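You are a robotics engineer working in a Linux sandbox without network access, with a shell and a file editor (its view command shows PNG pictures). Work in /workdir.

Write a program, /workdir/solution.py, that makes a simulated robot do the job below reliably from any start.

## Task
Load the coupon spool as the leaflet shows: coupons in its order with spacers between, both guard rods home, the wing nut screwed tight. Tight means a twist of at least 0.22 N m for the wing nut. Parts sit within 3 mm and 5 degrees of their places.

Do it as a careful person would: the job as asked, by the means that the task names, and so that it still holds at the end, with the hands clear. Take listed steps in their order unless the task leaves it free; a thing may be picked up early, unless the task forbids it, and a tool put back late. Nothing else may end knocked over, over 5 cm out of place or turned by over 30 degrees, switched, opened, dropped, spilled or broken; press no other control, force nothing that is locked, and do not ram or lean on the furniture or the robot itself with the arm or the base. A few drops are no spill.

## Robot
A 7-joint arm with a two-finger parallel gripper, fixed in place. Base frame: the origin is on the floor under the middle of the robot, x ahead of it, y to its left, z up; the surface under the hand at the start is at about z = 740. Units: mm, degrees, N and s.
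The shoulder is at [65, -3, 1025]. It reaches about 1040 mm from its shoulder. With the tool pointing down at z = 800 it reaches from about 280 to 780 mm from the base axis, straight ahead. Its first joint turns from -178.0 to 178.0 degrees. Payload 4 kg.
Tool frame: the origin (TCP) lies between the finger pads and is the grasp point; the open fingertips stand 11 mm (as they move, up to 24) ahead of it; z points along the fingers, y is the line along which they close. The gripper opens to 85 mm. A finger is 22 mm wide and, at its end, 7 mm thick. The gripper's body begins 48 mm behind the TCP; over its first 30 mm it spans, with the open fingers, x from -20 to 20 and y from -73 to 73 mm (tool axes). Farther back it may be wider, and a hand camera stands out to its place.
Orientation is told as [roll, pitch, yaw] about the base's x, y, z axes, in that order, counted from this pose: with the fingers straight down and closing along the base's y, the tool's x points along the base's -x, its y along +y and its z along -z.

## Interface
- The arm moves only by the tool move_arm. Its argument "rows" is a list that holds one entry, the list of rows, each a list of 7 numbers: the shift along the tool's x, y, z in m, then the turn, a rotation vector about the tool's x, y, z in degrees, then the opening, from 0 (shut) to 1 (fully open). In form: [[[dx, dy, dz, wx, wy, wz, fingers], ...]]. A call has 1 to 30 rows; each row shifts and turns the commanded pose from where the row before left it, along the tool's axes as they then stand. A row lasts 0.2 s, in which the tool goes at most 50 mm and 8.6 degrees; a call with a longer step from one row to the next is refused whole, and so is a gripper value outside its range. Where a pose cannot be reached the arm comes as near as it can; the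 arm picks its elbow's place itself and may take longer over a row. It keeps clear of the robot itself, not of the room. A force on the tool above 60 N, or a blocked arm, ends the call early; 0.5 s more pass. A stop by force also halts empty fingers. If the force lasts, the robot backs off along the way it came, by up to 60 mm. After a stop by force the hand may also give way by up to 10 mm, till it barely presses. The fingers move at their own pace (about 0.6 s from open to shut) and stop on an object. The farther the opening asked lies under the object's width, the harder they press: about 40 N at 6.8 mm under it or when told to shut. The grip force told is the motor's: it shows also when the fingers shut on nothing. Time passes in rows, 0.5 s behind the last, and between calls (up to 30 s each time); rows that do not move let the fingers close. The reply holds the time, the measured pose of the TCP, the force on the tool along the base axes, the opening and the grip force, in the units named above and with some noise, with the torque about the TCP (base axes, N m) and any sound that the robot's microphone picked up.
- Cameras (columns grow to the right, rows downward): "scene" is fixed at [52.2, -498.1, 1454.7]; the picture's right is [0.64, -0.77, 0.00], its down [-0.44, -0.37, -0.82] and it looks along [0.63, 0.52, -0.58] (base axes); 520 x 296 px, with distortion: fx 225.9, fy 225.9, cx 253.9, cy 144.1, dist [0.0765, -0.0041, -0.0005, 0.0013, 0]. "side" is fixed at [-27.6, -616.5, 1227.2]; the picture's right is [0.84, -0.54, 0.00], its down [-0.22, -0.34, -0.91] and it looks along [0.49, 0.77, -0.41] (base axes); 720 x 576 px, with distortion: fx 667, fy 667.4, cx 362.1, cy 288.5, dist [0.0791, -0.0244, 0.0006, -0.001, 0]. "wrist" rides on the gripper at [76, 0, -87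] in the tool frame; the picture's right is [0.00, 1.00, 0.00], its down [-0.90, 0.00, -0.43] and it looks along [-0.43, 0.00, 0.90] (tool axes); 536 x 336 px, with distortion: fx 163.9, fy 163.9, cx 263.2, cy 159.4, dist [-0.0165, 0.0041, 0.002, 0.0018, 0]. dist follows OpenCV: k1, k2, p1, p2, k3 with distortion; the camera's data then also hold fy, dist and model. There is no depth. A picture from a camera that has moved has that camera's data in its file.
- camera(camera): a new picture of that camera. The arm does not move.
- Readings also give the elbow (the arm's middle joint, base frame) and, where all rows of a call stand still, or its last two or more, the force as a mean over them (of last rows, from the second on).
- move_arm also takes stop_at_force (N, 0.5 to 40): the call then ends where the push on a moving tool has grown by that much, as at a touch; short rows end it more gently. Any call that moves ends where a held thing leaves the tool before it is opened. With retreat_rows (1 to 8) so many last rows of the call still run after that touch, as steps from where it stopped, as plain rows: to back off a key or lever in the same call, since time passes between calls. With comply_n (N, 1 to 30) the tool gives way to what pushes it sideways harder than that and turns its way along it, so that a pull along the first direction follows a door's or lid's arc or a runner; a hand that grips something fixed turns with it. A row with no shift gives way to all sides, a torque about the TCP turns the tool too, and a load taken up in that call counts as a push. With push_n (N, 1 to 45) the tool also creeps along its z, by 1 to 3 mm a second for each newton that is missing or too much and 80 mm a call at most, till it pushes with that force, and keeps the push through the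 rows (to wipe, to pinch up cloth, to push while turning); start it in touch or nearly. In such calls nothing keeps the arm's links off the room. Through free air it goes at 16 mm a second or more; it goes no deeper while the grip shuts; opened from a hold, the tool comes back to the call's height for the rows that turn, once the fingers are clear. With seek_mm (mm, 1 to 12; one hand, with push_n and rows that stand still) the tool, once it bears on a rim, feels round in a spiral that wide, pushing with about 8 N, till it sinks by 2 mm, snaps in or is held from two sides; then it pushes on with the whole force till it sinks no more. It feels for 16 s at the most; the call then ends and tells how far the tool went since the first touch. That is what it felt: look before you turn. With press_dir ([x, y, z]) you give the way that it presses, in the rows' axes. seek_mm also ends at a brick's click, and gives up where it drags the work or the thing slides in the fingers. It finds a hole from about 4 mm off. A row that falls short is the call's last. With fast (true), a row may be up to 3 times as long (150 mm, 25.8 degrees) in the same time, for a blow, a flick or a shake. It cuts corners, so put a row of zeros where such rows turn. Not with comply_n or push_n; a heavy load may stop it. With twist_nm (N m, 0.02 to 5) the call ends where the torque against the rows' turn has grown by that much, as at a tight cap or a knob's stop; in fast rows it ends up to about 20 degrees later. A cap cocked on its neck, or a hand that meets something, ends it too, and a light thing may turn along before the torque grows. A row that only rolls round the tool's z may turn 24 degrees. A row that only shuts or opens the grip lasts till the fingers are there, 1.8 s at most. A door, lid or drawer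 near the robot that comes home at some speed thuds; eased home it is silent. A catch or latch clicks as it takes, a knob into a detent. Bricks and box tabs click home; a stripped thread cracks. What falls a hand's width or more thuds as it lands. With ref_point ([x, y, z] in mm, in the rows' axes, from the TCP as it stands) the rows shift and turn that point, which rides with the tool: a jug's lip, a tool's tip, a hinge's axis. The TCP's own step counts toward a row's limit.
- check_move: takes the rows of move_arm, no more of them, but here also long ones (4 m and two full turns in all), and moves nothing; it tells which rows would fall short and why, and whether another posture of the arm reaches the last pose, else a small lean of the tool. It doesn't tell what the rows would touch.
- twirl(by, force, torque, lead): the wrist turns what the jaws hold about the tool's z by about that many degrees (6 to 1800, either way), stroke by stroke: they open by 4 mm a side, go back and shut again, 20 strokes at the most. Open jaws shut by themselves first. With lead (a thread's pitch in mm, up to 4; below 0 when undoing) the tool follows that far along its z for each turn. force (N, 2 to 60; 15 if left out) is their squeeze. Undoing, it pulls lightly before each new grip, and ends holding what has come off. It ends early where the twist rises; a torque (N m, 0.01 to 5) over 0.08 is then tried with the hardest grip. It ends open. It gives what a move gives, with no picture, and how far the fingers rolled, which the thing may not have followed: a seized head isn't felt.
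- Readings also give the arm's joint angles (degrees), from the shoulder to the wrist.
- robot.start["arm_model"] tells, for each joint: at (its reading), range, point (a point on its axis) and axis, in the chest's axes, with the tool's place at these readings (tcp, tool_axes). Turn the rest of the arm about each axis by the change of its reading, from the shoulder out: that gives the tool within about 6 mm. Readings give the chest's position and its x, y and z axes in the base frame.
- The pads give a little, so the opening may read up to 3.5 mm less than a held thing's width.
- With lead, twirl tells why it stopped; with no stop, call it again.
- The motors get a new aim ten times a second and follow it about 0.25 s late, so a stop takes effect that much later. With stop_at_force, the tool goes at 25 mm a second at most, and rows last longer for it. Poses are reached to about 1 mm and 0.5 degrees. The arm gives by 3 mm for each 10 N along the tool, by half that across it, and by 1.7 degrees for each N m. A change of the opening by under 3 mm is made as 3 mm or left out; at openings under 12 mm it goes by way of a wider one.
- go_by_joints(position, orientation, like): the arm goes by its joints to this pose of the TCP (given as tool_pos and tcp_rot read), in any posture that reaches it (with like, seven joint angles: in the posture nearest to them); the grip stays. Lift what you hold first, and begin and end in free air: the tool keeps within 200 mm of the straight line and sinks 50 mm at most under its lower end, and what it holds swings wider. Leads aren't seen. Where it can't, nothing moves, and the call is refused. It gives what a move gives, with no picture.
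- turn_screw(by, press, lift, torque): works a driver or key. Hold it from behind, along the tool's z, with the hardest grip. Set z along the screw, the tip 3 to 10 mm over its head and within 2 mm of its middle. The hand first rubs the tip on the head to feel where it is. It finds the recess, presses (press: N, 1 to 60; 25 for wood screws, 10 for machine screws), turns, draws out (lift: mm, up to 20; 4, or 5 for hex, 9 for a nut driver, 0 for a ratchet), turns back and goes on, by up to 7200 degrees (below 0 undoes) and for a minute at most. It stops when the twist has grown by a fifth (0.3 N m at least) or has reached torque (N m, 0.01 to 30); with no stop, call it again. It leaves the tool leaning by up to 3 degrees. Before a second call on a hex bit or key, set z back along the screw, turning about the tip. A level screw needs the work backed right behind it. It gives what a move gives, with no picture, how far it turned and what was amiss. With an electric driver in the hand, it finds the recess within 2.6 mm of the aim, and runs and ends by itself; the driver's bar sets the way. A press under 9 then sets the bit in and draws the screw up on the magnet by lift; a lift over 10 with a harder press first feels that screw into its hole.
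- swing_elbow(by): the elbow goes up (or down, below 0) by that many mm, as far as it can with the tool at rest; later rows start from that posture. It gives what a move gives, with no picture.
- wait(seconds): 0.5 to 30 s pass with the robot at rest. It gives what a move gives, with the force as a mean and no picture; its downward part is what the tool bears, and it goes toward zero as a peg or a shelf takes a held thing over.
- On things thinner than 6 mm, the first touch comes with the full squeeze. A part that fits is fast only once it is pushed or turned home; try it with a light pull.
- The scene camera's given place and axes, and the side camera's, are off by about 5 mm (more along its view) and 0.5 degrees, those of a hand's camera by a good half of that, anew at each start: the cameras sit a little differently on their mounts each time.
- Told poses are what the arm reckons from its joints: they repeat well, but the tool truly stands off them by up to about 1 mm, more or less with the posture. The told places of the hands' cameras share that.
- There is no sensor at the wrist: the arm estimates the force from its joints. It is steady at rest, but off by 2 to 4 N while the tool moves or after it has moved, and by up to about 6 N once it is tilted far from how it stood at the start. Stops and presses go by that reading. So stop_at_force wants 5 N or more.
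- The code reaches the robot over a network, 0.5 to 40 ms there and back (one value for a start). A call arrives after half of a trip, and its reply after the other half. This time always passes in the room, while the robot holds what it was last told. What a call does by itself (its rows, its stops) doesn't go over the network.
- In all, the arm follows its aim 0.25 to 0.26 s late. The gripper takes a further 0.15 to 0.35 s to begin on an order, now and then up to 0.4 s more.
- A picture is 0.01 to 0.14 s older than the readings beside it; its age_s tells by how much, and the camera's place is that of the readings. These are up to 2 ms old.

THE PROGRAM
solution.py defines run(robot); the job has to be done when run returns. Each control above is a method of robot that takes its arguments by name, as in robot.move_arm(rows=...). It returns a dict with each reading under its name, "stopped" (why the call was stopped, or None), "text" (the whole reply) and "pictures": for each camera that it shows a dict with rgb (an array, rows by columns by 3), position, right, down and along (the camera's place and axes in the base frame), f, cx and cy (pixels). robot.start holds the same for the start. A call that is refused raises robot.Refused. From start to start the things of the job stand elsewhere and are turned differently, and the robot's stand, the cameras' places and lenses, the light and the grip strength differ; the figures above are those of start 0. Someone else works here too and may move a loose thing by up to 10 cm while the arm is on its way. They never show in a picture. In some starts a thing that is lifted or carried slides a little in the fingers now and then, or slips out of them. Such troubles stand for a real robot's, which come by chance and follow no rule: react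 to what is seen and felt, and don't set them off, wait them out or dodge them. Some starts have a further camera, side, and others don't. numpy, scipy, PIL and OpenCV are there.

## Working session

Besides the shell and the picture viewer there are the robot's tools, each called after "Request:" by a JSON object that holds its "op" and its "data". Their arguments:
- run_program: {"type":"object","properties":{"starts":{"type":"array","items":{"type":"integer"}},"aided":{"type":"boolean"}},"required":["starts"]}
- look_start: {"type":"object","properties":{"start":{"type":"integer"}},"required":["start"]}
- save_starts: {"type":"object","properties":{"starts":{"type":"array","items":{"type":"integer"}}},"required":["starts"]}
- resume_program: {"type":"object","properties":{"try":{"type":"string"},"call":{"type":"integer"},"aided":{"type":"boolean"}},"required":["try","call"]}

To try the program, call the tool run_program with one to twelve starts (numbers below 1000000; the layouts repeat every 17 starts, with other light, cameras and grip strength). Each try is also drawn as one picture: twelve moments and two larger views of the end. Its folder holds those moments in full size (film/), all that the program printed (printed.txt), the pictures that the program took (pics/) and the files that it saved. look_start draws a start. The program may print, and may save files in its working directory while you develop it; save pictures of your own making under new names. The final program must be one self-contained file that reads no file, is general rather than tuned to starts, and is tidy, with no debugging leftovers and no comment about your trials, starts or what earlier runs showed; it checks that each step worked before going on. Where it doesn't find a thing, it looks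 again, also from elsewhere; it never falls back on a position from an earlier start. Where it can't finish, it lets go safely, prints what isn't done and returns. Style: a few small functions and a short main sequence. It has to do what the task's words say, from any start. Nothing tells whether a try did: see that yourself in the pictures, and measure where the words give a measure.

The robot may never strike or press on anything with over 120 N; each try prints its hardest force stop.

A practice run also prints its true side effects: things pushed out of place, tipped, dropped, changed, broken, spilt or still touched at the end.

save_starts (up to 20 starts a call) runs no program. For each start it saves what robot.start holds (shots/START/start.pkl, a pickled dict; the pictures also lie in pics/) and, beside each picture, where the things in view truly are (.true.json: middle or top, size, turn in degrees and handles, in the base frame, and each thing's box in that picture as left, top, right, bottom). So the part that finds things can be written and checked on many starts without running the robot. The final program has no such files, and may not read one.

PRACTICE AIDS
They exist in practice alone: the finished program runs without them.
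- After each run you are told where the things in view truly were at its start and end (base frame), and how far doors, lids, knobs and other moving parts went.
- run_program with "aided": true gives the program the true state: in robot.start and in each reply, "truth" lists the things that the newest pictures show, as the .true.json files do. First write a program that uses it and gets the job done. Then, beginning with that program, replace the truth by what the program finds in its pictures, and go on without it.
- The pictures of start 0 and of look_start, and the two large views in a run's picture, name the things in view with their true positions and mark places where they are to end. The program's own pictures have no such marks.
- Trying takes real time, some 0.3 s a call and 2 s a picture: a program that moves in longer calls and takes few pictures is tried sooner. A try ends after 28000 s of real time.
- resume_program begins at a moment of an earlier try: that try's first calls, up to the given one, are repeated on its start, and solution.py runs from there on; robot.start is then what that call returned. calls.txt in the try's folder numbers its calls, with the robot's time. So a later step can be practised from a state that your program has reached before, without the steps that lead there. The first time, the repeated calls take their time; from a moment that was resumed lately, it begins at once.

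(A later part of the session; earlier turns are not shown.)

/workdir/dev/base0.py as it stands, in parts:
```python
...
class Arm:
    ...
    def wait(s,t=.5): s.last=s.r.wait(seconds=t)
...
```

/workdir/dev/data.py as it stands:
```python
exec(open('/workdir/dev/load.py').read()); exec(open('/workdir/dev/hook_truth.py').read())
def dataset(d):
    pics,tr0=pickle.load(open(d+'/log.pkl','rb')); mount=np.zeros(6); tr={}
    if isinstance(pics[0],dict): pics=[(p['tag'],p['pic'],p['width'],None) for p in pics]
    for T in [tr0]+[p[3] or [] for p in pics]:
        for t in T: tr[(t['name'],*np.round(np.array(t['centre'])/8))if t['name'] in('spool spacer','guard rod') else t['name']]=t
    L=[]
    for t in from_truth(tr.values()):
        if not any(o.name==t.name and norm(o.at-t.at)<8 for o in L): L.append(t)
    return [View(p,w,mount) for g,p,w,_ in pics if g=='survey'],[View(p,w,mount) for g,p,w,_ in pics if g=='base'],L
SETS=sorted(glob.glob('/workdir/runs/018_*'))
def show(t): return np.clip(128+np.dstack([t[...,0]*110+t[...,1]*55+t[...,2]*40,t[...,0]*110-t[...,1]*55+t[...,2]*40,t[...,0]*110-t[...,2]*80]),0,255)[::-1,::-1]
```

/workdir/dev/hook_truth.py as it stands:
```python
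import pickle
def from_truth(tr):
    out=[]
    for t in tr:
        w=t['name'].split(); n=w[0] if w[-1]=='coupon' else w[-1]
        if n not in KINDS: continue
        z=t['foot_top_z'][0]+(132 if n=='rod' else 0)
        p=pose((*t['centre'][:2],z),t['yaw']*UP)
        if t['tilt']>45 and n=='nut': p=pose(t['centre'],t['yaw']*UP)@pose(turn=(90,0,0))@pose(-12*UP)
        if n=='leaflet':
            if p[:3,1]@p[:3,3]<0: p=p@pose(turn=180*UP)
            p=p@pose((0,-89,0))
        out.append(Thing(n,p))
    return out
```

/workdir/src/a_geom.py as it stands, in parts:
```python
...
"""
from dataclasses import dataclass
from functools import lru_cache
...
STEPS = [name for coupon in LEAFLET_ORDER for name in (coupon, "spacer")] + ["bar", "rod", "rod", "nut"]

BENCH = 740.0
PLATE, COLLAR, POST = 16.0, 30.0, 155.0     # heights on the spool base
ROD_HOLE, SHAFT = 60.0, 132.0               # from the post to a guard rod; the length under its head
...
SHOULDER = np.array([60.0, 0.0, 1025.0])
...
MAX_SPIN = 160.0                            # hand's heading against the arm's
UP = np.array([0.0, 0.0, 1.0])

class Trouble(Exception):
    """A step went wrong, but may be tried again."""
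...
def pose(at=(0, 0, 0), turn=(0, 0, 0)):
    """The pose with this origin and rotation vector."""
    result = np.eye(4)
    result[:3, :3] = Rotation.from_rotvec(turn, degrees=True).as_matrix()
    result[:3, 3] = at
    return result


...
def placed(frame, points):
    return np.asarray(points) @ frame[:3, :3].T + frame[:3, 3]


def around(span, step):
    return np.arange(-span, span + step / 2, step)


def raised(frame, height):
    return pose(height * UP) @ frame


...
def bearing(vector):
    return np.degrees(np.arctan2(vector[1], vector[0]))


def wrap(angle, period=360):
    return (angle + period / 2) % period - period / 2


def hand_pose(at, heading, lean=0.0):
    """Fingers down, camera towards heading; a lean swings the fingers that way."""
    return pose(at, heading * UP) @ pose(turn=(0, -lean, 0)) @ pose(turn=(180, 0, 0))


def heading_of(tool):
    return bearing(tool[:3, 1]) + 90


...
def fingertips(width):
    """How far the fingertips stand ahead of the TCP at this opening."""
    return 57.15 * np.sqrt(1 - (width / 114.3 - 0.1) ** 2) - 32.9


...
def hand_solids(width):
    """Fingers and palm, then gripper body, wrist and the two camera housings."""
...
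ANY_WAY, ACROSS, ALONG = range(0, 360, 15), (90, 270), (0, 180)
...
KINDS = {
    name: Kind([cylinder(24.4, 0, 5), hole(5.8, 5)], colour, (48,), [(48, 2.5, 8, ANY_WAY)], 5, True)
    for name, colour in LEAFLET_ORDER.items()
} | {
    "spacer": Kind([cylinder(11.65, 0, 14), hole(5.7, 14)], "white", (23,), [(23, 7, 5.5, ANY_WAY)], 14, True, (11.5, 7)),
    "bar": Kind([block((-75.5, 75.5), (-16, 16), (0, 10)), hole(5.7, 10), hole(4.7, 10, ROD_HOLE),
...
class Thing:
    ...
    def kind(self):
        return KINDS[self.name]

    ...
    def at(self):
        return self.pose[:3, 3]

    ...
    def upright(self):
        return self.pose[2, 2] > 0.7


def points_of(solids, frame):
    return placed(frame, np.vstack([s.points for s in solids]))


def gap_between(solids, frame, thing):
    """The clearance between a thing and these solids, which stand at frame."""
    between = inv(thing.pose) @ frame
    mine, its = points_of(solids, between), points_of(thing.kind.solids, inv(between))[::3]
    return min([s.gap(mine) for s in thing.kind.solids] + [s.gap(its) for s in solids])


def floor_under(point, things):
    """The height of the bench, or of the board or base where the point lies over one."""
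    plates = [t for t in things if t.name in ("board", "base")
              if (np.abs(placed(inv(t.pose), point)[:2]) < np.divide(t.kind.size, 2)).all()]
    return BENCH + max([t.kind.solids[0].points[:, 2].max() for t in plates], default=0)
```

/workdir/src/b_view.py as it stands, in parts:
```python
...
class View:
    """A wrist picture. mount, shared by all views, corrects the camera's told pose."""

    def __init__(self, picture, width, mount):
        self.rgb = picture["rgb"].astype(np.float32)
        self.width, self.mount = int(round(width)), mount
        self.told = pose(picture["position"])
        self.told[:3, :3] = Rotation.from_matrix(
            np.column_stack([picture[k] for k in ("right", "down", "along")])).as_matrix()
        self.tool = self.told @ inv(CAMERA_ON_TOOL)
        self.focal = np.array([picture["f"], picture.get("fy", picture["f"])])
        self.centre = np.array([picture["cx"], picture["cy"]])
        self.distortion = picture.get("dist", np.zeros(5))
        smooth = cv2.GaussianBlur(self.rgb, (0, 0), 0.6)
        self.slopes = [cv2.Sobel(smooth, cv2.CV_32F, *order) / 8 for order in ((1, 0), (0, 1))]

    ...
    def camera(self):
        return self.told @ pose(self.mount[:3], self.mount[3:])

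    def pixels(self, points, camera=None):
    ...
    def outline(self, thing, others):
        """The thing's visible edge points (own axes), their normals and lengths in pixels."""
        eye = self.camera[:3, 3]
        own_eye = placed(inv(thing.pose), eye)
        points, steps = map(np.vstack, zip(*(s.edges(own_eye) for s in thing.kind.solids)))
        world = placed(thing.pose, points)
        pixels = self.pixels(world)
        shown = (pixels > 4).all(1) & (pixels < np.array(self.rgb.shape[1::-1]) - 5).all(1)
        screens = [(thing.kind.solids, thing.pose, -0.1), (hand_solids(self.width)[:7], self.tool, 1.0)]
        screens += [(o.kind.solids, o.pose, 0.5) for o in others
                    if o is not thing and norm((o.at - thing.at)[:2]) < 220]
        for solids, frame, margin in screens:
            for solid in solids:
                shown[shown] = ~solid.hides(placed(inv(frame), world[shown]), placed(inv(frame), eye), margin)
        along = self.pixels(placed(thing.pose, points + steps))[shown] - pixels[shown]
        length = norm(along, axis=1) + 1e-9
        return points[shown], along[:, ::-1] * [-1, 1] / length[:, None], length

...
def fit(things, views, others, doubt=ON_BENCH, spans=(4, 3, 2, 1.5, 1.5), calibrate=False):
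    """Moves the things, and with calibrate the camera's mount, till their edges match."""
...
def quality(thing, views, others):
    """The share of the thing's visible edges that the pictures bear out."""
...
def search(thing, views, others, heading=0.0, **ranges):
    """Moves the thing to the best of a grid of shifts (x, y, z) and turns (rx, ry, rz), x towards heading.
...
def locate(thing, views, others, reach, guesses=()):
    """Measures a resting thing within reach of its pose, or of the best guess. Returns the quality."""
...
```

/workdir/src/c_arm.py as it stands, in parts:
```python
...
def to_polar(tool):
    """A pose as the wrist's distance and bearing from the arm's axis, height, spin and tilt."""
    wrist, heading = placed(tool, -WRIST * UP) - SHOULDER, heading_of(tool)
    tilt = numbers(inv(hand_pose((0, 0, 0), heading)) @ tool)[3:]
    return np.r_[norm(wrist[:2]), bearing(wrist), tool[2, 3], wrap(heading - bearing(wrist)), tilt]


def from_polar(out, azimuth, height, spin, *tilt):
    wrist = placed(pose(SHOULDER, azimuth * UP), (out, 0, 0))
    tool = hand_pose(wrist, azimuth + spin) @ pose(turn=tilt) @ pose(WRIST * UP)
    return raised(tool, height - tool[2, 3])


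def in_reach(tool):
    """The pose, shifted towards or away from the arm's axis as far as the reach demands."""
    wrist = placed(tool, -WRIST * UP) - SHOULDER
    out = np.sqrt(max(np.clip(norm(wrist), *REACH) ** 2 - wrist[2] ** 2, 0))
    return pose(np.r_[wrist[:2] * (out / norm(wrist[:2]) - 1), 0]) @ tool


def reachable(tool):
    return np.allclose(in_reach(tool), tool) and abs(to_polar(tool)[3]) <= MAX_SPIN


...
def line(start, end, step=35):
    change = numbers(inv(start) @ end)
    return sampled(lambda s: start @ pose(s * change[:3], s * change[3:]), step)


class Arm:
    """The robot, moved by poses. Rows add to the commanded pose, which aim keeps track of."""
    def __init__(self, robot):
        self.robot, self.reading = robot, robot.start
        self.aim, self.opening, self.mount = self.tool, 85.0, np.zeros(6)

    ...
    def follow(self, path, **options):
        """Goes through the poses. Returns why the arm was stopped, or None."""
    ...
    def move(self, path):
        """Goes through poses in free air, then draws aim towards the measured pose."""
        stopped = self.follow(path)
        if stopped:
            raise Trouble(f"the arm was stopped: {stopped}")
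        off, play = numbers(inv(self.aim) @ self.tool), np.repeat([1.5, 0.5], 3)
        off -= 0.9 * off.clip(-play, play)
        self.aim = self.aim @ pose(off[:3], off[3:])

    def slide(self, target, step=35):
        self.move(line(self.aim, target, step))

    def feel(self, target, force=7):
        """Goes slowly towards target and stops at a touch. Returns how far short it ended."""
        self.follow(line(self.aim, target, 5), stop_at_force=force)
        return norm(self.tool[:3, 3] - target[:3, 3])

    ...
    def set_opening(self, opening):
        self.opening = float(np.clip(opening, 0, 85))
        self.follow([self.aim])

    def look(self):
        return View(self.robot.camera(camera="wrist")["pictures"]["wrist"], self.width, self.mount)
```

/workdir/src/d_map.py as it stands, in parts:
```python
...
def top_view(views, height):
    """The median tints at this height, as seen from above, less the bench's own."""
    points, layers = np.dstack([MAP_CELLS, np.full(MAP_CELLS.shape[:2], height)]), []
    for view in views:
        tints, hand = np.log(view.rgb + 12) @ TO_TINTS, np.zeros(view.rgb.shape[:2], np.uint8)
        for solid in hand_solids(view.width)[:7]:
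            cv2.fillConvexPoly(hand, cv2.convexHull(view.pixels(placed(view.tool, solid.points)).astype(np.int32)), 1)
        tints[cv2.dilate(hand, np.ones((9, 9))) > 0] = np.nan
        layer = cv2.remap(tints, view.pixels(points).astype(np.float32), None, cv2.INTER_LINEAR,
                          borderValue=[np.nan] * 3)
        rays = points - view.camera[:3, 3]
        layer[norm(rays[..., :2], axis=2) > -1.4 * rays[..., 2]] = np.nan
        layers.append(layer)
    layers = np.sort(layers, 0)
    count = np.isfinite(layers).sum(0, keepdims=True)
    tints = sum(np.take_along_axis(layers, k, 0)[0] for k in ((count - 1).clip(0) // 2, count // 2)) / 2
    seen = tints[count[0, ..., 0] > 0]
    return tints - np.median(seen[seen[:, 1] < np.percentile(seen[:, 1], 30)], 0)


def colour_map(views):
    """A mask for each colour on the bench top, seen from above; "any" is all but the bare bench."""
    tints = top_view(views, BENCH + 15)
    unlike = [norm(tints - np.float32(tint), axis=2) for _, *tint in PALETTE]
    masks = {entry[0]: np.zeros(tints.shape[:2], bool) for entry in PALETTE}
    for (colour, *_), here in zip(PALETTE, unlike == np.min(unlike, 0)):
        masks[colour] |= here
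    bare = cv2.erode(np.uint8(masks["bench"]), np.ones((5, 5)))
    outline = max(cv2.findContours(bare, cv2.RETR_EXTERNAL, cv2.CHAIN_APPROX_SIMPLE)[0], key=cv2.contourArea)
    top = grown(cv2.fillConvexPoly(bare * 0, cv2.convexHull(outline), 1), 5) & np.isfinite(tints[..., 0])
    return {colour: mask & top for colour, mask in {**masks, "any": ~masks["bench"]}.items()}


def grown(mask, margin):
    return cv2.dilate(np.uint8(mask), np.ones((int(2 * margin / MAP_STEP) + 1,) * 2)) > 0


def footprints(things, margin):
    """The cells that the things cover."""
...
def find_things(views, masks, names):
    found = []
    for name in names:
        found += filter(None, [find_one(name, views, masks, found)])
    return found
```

View /workdir/tmp/a.png

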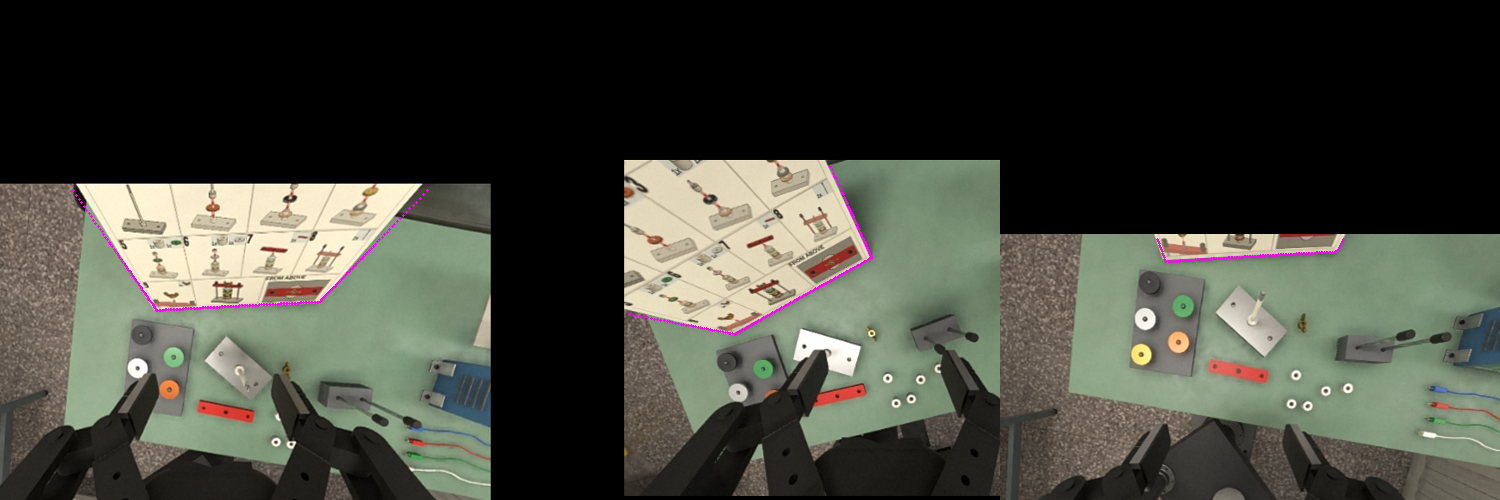

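```bash
cd /workdir && python3 - <<'E'
s=open('src/d_map.py').read()
s=s.replace('''    top = grown(cv2.fillConvexPoly(bare * 0, cv2.convexHull(outline), 1), 5) & np.isfinite(tints[..., 0])''','''    top = (cv2.fillConvexPoly(bare * 0, cv2.convexHull(outline), 1) > 0) & np.isfinite(tints[..., 0])''')
s=s.replace('''    found = []
    for name in names:
        found +=''','''    """Black things are looked for last, when the others' shadows are accounted for."""
    found = []
    for name in sorted(names, key=lambda name: KINDS[name].colour == "black"):
        found +=''')
s=s.replace('''        for solid in hand_solids(view.width)[:7]:
            cv2.fillConvexPoly(hand, cv2.convexHull(view.pixels(placed(view.tool, solid.points)).astype(np.int32)), 1)
''','''        for body in ([placed(view.tool, s.points) for s in hand_solids(view.width)[:7]]
                     + [points_of(t.kind.solids, t.pose) for t in view.load]):
            cv2.fillConvexPoly(hand, cv2.convexHull(view.pixels(body).astype(np.int32)), 1)
''')
open('src/d_map.py','w').write(s)
s=open('src/b_view.py').read()
s=s.replace('''    def __init__(self, picture, width, mount):''','''    def __init__(self, picture, width, mount, held=None):''')
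s=s.replace('''        self.focal =''','''        self.load = [Thing(held.name, self.tool @ held.pose)] if held else []
        self.focal =''')
s=s.replace('''for o in others
                    if o is not thing''','''for o in others + self.load
                    if o is not thing''')
open('src/b_view.py','w').write(s)
s=open('src/c_arm.py').read()
s=s.replace('''    def look(self):
        return View(self.robot.camera(camera="wrist")["pictures"]["wrist"], self.width, self.mount)''','''    def twist(self):
        """One reading of the torque about the upright."""
        return self.robot.wait(seconds=0.5)["wrist_torque"][2]''')
s=s.replace("self.aim, self.opening, self.mount = self.tool, 85.0, np.zeros(6)","self.aim, self.opening = self.tool, 85.0")
s=s.replace('''        off -= 0.9 * off.clip(-play, play)
        self.aim = self.aim @ pose(off[:3], off[3:])
''','''        off -= 0.9 * off.clip(-play, play)
        self.aim = self.aim @ pose(off[:3], off[3:])
        if norm(off) > 6:
            raise Trouble("the arm fell short of its aim")
''')
open('src/c_arm.py','w').write(s)
s=open('src/a_geom.py').read()
s=s.replace("from dataclasses import","from collections import namedtuple\nfrom dataclasses import")
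s=s.replace("UP = np.array","""CLEAR = POST + 30                           # over the bench, where hand and load pass everything
NUT_START = 143.0                           # where the nut rests on the thread
BAR_LEAD = 3.5                              # the bar goes on turned by what the nut will drag it back
TIGHT = 0.33                                # N m; the task's 0.22, and a margin for the noisy reading
UP = np.array""")
open('src/a_geom.py','w').write(s)
E
cat > src/e_plan.py <<'E'

# ---------------------------------------------------------------- planning

Grip = namedtuple("Grip", "width middle depth way lean")


class Cell:
    """The arm, and what is known about the things around it."""

    def __init__(self, robot):
        self.arm, self.mount = Arm(robot), np.zeros(6)
        self.loose = []         # on the bench, the spool base among them
        self.fitted = {}        # on the spool, each with its pose on the base
        self.held = None        # in the hand, with its pose in the tool's axes
        self.grip = None        # how it is held
        self.origin = None      # where it was picked up
        self.clutter = None     # map cells that hold what is no part of the job

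    @property
    def things(self):
        return self.loose + list(self.fitted)

    @property
    def base(self):
        return self.named("base")[0]

    def named(self, *names):
        return [t for t in self.things if t.name in names]

    def look(self):
        picture = self.arm.robot.camera(camera="wrist")["pictures"]["wrist"]
        return View(picture, self.arm.width, self.mount, self.held)


def clearance(tool, opening, things):
    """The least room between the hand at this pose and the things or the bench."""
    hand = hand_solids(int(opening))
    gaps = [gap_between(hand, tool, t) for t in things if norm((t.at - tool[:3, 3])[:2]) < 420]
    return min(gaps + [points_of(hand[2:3] + hand[5:], tool)[:, 2].min() - BENCH])


def crowding(tools, opening, things):
    """A cost for the hand coming close to things at these poses."""
    room = min(clearance(tool, opening, things) for tool in tools)
    return 3 * max(0, 12 - room) if room > 1.5 else np.inf


def strain(tool, rise):
    """A cost for how awkward the pose is for the arm, which must also reach rise above it."""
    _, _, _, spin, _, lean, _ = to_polar(tool)
    return max(lean, -1.3 * lean) + abs(spin) / 20 if reachable(tool) and reachable(raised(tool, rise)) else np.inf


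def cheapest(options, rough, extra):
    """The least sum of two costs, and its option. extra is worked out only where it can matter."""
    least, best = np.inf, None
    for cost, option in sorted((rough(option), option) for option in options):
        if cost < least:
            cost += extra(option)
        if cost < least:
            least, best = cost, option
    return least, best


def seat(cell, name):
    """Where the next part of this name belongs on the base, and from how far above that it goes on."""
    if name == "rod":
        foot = np.array([ROD_HOLE * (-1) ** sum(t.name == "rod" for t in cell.fitted), 0, PLATE])
        mouth = placed(cell.fitted[cell.named("bar")[0]], (foot[0], 0, KINDS["bar"].thick))
        return pose(mouth, np.degrees(np.cross(UP, mouth - foot) / norm(mouth - foot))), SHAFT
    level = NUT_START if name == "nut" else COLLAR + sum(t.kind.thick for t in cell.fitted)
    return pose(level * UP, BAR_LEAD * UP), POST - level


def place_pose(cell, load, turn, depth):
    """The tool's pose that has the load, turned about its axis, this deep on the post or in the bar."""
    place, entry = seat(cell, load.name)
    return cell.base.pose @ place @ pose((entry - depth) * UP, turn * UP) @ inv(load.pose)


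def plan_place(cell, load, width):
    """The cost of the easiest way to put the load on, and the turn that it then has."""
    depth = SHAFT - 14 if load.name == "rod" else 11
    return cheapest(ALONG if load.name == "bar" else ANY_WAY,
                    lambda turn: strain(place_pose(cell, load, turn, depth), depth + 25),
                    lambda turn: crowding([place_pose(cell, load, turn, depth)], width + 10,
                                          cell.named("base", "holder", "leaflet") + list(cell.fitted)[-3:]))


def closing_line(thing, grip):
    return (thing.pose @ pose(turn=grip.way * UP))[:3, 0]


def grip_pose(cell, thing, grip):
    """The tool's pose for this grip, with the fingertips clear of what the thing rests on."""
    middle, sin = placed(thing.pose, grip.middle * UP), np.sin(np.radians(grip.lean))
    depth = min(grip.depth, middle[2] - floor_under(middle, cell.loose) - 1.2)
    aside = 11 * sin * abs(sin)     # brings the thing towards the pads' lower corner
    ahead = (depth - (11 - abs(aside)) * abs(sin)) / np.sqrt(1 - sin ** 2)
    tool = hand_pose(middle, bearing(closing_line(thing, grip)) + 90, grip.lean)
    return tool @ pose((aside, 0, ahead - fingertips(grip.width)))


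def plan_grip(cell, thing):
    """The easiest grip by which the thing can be both picked up and put on."""
    def rough(grip):
        slant = np.degrees(abs(closing_line(thing, grip)[2]))
        second_choice = grip.width != thing.kind.holds[0][0]
        return strain(grip_pose(cell, thing, grip), CLEAR) + slant + 40 * second_choice + np.inf ** (slant > 25)

    def extra(grip):
        tool, others = grip_pose(cell, thing, grip), [t for t in cell.things if t is not thing]
        cost = crowding([raised(tool, height) for height in (0, 35, 80, 130)], grip.width + 16, others)
        return cost + (cost < np.inf and plan_place(cell, Thing(thing.name, inv(tool) @ thing.pose), grip.width)[0])

    _, grip = cheapest([Grip(*hold, way, lean) for *hold, ways in thing.kind.holds for way in ways
                        for lean in range(-40, 57, 8)], rough, extra)
    if not grip:
        raise Trouble(f"there is no way to grip the {thing.name}")
    return grip


def overhead(cell, tool, extra=0):
    """The pose above this one at which hand and load pass over post and rods."""
    points = [points_of(hand_solids(int(cell.arm.opening)), tool)]
    points += [points_of(cell.held.kind.solids, tool @ cell.held.pose)] if cell.held else []
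    return in_reach(raised(tool, max(0, BENCH + CLEAR + extra - np.vstack(points)[:, 2].min())))


def travel(cell, target):
    """Goes up, across and down to target, higher where the leaflet is in the way."""
    arm = cell.arm
    arc = [arm.aim] + arm.arc(overhead(cell, arm.aim), overhead(cell, target))
    for extra in (0, 50, 100):
        across = [overhead(cell, tool, extra) for tool in arc]
        if all(clearance(tool, arm.opening, cell.named("leaflet")) > 15 for tool in across[1:-2]):
            break
    marks = [arm.aim] + across + [target]
    arm.move([tool for a, b in zip(marks, marks[1:]) for tool in line(a, b, 45)[:-1]] + [target])
E
cat > src/f_steps.py <<'E'

# ---------------------------------------------------------------- looking round

def view_from(cell, tool):
    travel(cell, in_reach(tool))
    return cell.look()


def above(point, height, spin=0):
    return hand_pose((point[0], point[1], BENCH + height), bearing(point - SHOULDER) + spin)


def calibrate(cell, views):
    """Finds how the wrist camera really sits, from the survey and close views of the base."""
    marks = cell.loose = find_things(views, colour_map(views), ["base", "board", "leaflet", "bar"])
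    if not cell.named("base"):
        raise Trouble("the spool base was not found")
    close = [view_from(cell, above(cell.base.at, height, spin)) for spin, height in ((-110, 210), (0, 185), (110, 210))]
    fit(cell.named("base", "board", "bar"), views + close, marks, spans=(6, 4, 3, 2, 1.5, 1.5, 1.5), calibrate=True)


def survey(cell, attempt):
    """Looks over the whole bench, each time from somewhat elsewhere, and finds what is still loose."""
    shift, first = wrap(9 * attempt, 31), cell.clutter is None
    cell.arm.opening = cell.arm.opening if cell.held else 85
    views = [view_from(cell, from_polar(out, azimuth + shift, BENCH + 320, 0, 0, 20, 0))
             for out, azimuths in ((200, (95, 55, 15, -25)), (440, (-20, 5, 30, 55, 80))) for azimuth in azimuths]
    if first:
        calibrate(cell, views)
    masks, before = colour_map(views), cell.base.pose
    masks = {colour: mask if first else mask & ~cell.clutter for colour, mask in masks.items()}
    found = find_things(views, masks, FIXTURES + STEPS[len(cell.fitted) + bool(cell.held):])
    if "base" not in [t.name for t in found]:
        raise Trouble("the spool base was not found")
    cell.loose = found
    if cell.base.pose[:3, 0] @ before[:3, 0] < 0:
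        cell.base.pose = cell.base.pose @ pose(turn=180 * UP)
    follow_base(cell)
    if first:
        complete = len(found) == len(FIXTURES + STEPS)
        cell.clutter = grown(masks["any"] & ~footprints(found, 30), 8) & complete


def follow_base(cell):
    for thing, place in cell.fitted.items():
        thing.pose = cell.base.pose @ place


def measure(cell, thing, views, reach):
    if locate(thing, views, cell.things, reach) < 0.5:
        raise Trouble(f"the {thing.name} is not where it was")


def measure_spool(cell, views, reach):
    """Measures the base, and the top bar once it is on."""
    measure(cell, cell.base, views, reach)
    follow_base(cell)
    for bar in [t for t in cell.fitted if t.name == "bar"]:
        measure(cell, bar, views, 4)
        cell.fitted[bar] = inv(cell.base.pose) @ bar.pose


def measure_load(cell, view):
    """Measures where the held part is in the hand; it may have slid down or swung."""
    load, start = view.load[0], view.load[0].pose
    for ranges in ({"x": around(1, 0.5), "ry": around(2, 0.5)}, {"z": around(8, 0.5) - 4, "ry": around(20, 1)}):
        load.pose = start
        search(load, [view], [], heading_of(view.tool), y=around(1, 0.5), **ranges)
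        fit([load], [view], [], np.array([0.8, 0.8, 1.5, 2, 2, 2]), (2, 1.5, 1.5, 1.5))
        if quality(load, [view], []) > 0.6:
            cell.held.pose = inv(view.tool) @ load.pose
            return True
    return False


# ---------------------------------------------------------------- handling parts

def pick(cell, thing):
    """Looks from above and from close by, then grips the thing and lifts it."""
    arm, grip = cell.arm, plan_grip(cell, thing)
    arm.opening = min(85, grip.width + 40)
    views = [view_from(cell, overhead(cell, grip_pose(cell, thing, grip)))]
    measure(cell, thing, views, 6)
    for tall in cell.named("base", "holder"):
        if norm((tall.at - thing.at)[:2]) < 200:
            measure(cell, tall, views, 4)
    arm.opening = grip.width + 16
    arm.slide(raised(grip_pose(cell, thing, grip), 32))
    measure(cell, thing, [cell.look()], 3)
    tool = grip_pose(cell, thing, grip)
    arm.slide(raised(tool, 28))
    if arm.feel(tool) > 2.5:
        raise Trouble(f"the fingers met something beside the {thing.name}")
    arm.set_opening(grip.width - 8)
    if abs(arm.width - grip.width) > 3.6:
        arm.set_opening(grip.width + 16)
        raise Trouble(f"the {thing.name} was not gripped squarely")
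    cell.loose.remove(thing)
    cell.held, cell.grip, cell.origin = Thing(thing.name, inv(arm.tool) @ thing.pose), grip, thing.pose
    arm.slide(raised(arm.aim, 45), 12)


def let_go(cell):
    cell.arm.set_opening(cell.grip.width + 12)
    cell.held = None
    cell.arm.slide(raised(cell.arm.aim, 30), 15)


def put_back(cell):
    """Sets the held part down where it was picked up."""
    tool = cell.origin @ inv(cell.held.pose)
    travel(cell, raised(tool, 45))
    cell.arm.feel(tool)
    let_go(cell)


def line_up(cell):
    """Brings the held part to just above its post or hole, measuring both. Returns its turn, or None."""
    arm, (_, turn) = cell.arm, plan_place(cell, cell.held, cell.grip.width)
    if turn is None:
        return None
    over, aside = place_pose(cell, cell.held, turn, -22), 55 * cell.base.pose[:3, 1]
    first = view_from(cell, pose(aside * np.sign(wrap(heading_of(over) - bearing(cell.base.pose[:3, 0])) * -1)) @ over)
    measure_spool(cell, [first], 8)
    if not measure_load(cell, first):
        return None
    arm.move(line(arm.aim, place_pose(cell, cell.held, turn, -22)))
    arm.slide(place_pose(cell, cell.held, turn, -8), 10)
    measure_spool(cell, [first, cell.look()], 2)
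    arm.slide(place_pose(cell, cell.held, turn, -5))
    return turn


def lower(cell, turn):
    """Lowers the held part as far as the hand can follow it. Backs out if it sticks."""
    arm, start, depth = cell.arm, cell.arm.aim, 10
    near, entry = [cell.base] + list(cell.fitted)[-3:], seat(cell, cell.held.name)[1]
    while depth + 2 <= entry and min(clearance(place_pose(cell, cell.held, turn, depth + 1), opening, near)
                                     for opening in (cell.grip.width, cell.grip.width + 12)) > 2:
        depth += 1
    if arm.feel(place_pose(cell, cell.held, turn, depth), 8) < 4:
        return True
    arm.slide(start, 12)
    return False


def confirm(cell, name):
    """Looks whether the part sits in its place, and if so counts it as fitted."""
    place = cell.base.pose @ seat(cell, name)[0]
    cell.arm.opening = 85
    for spin in (0, 90):
        view = view_from(cell, above(place[:3, 3], CLEAR + 15, spin))
        measure_spool(cell, [view], 5)
        part = Thing(name, cell.base.pose @ seat(cell, name)[0])
        guesses = [part.pose @ pose(turn=turn * UP) for turn in range(0, 180, 10)] if name == "nut" else []
        if locate(part, [view], cell.things, 4 if name == "bar" else 1.5, guesses) > 0.55:
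            cell.fitted[part] = inv(cell.base.pose) @ part.pose
            return True
    return False


def fit_part(cell, name, again):
    """One step of the leaflet: fetches the part and puts it on."""
    if again and not cell.held and confirm(cell, name):
        return
    if not cell.held:
        parts = [t for t in cell.loose if t.name == name]
        if not parts:
            raise Trouble(f"the {name} was not found")
        pick(cell, min(parts, key=lambda t: norm(t.at - SHOULDER)))
    for _ in range(3):
        turn = line_up(cell)
        if turn is not None and lower(cell, turn):
            let_go(cell)
            if not confirm(cell, name):
                raise Trouble(f"the {name} is not seen in its place")
            return
    put_back(cell)
    raise Trouble(f"the {name} would not go on")


# ---------------------------------------------------------------- the wing nut

def measure_nut(cell, nut):
    """Measures spool and nut. Returns the pose for gripping its hub, wound up for a stroke."""
    view = cell.look()
    measure_spool(cell, [view], 4)
    nut.pose[:2, 3] = cell.base.at[:2]
    search(nut, [view], cell.things, z=around(1.5, 0.5), rz=around(90, 3))
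    fit([nut], [view], cell.things, np.array([0.2, 0.2, 1, 0.01, 0.01, 5]), (2, 1.5, 1.5))
    if quality(nut, [view], cell.things) < 0.45:
        raise Trouble("the nut is not seen on the post")
    cell.fitted[nut] = inv(cell.base.pose) @ nut.pose
    nut.pose[:2, 3] = cell.base.at[:2]
    tools = [grip_pose(cell, nut, Grip(*nut.kind.holds[0][:3], way, 0)) for way in ACROSS]
    return min(tools, key=lambda tool: abs(to_polar(tool)[3] - 50))


def stroke(cell, twists):
    """Turns the gripped nut as far as the wrist goes, feeling the twist at rests. True once it is tight."""
    arm, facing, step = cell.arm, bearing(cell.base.pose[:3, 0]), 15
    while to_polar(arm.aim)[3] > -95:
        step = min(step, to_polar(arm.aim)[3] + 100)
        arm.follow(line(arm.aim, arm.aim @ pose(turn=step * UP)))
        idle, readings = np.median(twists), [arm.twist() for _ in range(3)]
        while len(readings) < 14 and np.mean(readings) - idle > 0.12:
            readings.append(arm.twist())
        twists.append(np.mean(readings))
        step = np.clip(200 * (TIGHT + 0.02 - twists[-1] + idle), 8, 45)
        if twists[-1] - idle > 0.15:
            measure_spool(cell, [cell.look()], 6)
            if twists[-1] - idle > TIGHT or abs(wrap(bearing(cell.base.pose[:3, 0]) - facing)) > 4:
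                return True
    return False


def tighten(cell, name, again):
    """Screws the nut down by its hub, half a turn at a time."""
    arm, nut, twists = cell.arm, cell.named(name)[0], [0.0]
    arm.opening = 54
    travel(cell, above(cell.base.at, CLEAR + 15))
    tool = measure_nut(cell, nut)
    travel(cell, raised(tool, 25))
    if arm.feel(tool) > 2.5:
        raise Trouble("the fingers met something beside the nut")
    for _ in range(20):
        arm.set_opening(10)
        tight = stroke(cell, twists)
        arm.set_opening(54)
        tool = measure_nut(cell, nut)
        if tight:
            return
        arm.move(arm.arc(arm.aim, tool))
    raise Trouble("the nut does not come tight")


# ---------------------------------------------------------------- the job

def persist(cell, step, name):
    """Does a step; after any trouble it looks over the bench and tries again."""
    for attempt in range(6):
        try:
            if attempt or cell.clutter is None:
                survey(cell, attempt)
            return step(cell, name, attempt > 0)
        except (Trouble, cell.arm.robot.Refused) as trouble:
            print(f"Trouble with the {name}: {trouble}")
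            if cell.held and cell.arm.width < cell.grip.width - 4:
                cell.held = None
            if not cell.held and cell.arm.width < 30:
                cell.arm.set_opening(30)
    raise Trouble(f"the {name} could not be done")


def run(robot):
    cell = Cell(robot)
    try:
        for name in STEPS:
            persist(cell, fit_part, name)
        persist(cell, tighten, "nut")
        print("The spool is loaded and its nut is tight.")
    except Trouble as trouble:
        print(f"Not done: {', '.join(STEPS[len(cell.fitted):] + ['tightening'])}; {trouble}.")
    if cell.held:
        put_back(cell)
    cell.arm.slide(overhead(cell, cell.arm.aim, 60))
E
sed -i 's/^BENCH = 740.0/FIXTURES = ["base", "board", "holder", "leaflet"]\n\nBENCH = 740.0/' src/a_geom.py
cat > tmp/t.py <<'E'
import os; os.environ['OMP_NUM_THREADS']=os.environ['OPENBLAS_NUM_THREADS']='1'
exec(open('dev/data.py').read())
from multiprocessing import Pool
class R: start={'tool_pos':[300,0,1000],'tcp_rot':[0,0,0]}
def one(d):
    S,B,L=dataset(d); c=Cell(R); c.loose=L; o=[]; t0=time.time()
    have={t.name for t in L}
    L+=find_things(S,colour_map(S),[n for n in FIXTURES if n not in have])
    for n in STEPS:
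        t=min([t for t in c.loose if t.name==n],key=lambda t:norm(t.at-SHOULDER))
        try:
            g=plan_grip(c,t); tool=grip_pose(c,t,g); load=Thing(n,inv(tool)@t.pose); cost,turn=plan_place(c,load,g.width); p=to_polar(place_pose(c,load,turn,0))
            room=min(clearance(raised(tool,h),g.width+16,[x for x in c.things if x is not t]) for h in (0,35,80,130))
            if g.lean or room<8 or abs(to_polar(tool)[3])>100 or n=='nut': o.append(f'{n[:3]} w{g.width} l{g.lean} s{to_polar(tool)[3]:.0f} r{room:.0f}>l{p[5]:.0f} s{p[3]:.0f}')
        except Trouble as e: o.append(f'{n} FAIL')
        c.fitted[t]=seat(c,n)[0]; c.loose.remove(t); follow_base(c)
    return d[-2:]+' '+' | '.join(o)+f' {time.time()-t0:.0f}s'
with Pool(2) as p:
    for r in p.map(one,SETS+sorted(glob.glob('runs/006_*'))): print(r)
E
python3 tmp/t.py
```

```text
24 sca w48 l24 s17 r12>l24 s7 | coa w48 l16 s6 r12>l16 s6 | alu w48 l8 s-3 r12>l8 s6 | rod w16 l16 s-2 r19>l16 s1 | rod w16 l8 s4 r95>l7 s-12 | nut w18 l0 s-28 r27>l0 s6 6s
25 sca w48 l8 s2 r12>l8 s2 | rod w16 l16 s-3 r20>l17 s-8 | rod w16 l16 s2 r80>l14 s3 | nut w44 l56 s55 r11>l-34 s-45 6s
26 rod w16 l16 s2 r18>l15 s-0 | rod w16 l16 s8 r84>l16 s11 | nut w44 l16 s58 r28>l106 s-103 4s
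27 rod w16 l8 s-8 r19>l8 s-1 | rod w16 l8 s2 r93>l8 s-1 | nut w44 l0 s-86 r7>l0 s3 5s
28 nut w18 l16 s-156 r10>l16 s-1 5s
29 sca w48 l16 s6 r12>l16 s2 | alu w48 l8 s1 r12>l8 s1 | rod w16 l16 s-9 r19>l16 s-2 | rod w16 l16 s3 r84>l16 s-3 | nut w18 l0 s-5 r41>l-0 s1 5s
30 rod w16 l8 s-4 r19>l9 s-10 | rod w16 l8 s6 r92>l7 s-1 | nut w18 l0 s30 r18>l-0 s-1 4s
31 sca w48 l8 s-21 r12>l8 s-2 | rod w16 l16 s-2 r20>l18 s4 | rod w16 l16 s3 r81>l14 s2 | nut w44 l0 s72 r37>l90 s-38 7s
32 sca w48 l8 s1 r12>l8 s-5 | rod w16 l16 s2 r18>l15 s8 | rod w16 l16 s-3 r84>l16 s-11 | nut w44 l0 s101 r26>l90 s102 6s
33 sca w48 l16 s4 r12>l16 s0 | coa w48 l8 s-7 r12>l8 s0 | alu w48 l8 s0 r12>l8 s0 | rod w16 l8 s-1 r21>l6 s2 | rod w16 l16 s4 r80>l17 s7 | nut w18 l0 s-3 r22>l0 s0 6s
34 spa w23 l-8 s3 r20>l-8 s-1 | spa w23 l-8 s-0 r22>l-8 s-1 | spa w23 l-8 s-6 r38>l-8 s-1 | spa w23 l-8 s-158 r17>l-8 s-1 | nut w18 l8 s-2 r13>l8 s-2 10s
18 sca w48 l16 s-3 r12>l16 s0 | alu w48 l8 s7 r12>l8 s0 | rod w16 l24 s1 r19>l24 s12 | rod w16 l24 s-4 r80>l23 s0 | nut w18 l0 s-9 r8>l0 s0 7s
19 sca w48 l16 s-8 r12>l16 s3 | rod w16 l16 s2 r19>l16 s-1 | rod w16 l16 s8 r84>l16 s-1 | nut w18 l0 s17 r16>l0 s3 6s
20 rod w16 l8 s5 r89>l8 s8 | nut w18 l0 s-15 r11>l0 s-4 5s
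21 sca w48 l8 s-5 r12>l8 s8 | bar w32 l0 s-9 r5>l0 s22 | rod w16 l16 s-8 r18>l15 s-9 | rod w16 l16 s-3 r84>l17 s1 | nut w18 l8 s-22 r15>l8 s-8 7s
22 rod w16 l24 s1 r20>l22 s-5 | rod w16 l24 s6 r65>l26 s0 | nut w18 l0 s2 r18>l0 s-6 6s
23 spa w23 l-8 s6 r14>l-8 s2 | sca w48 l8 s8 r12>l8 s2 | spa w23 l-8 s-13 r14>l-8 s2 | nut w18 l8 s-5 r18>l8 s2 7s
```

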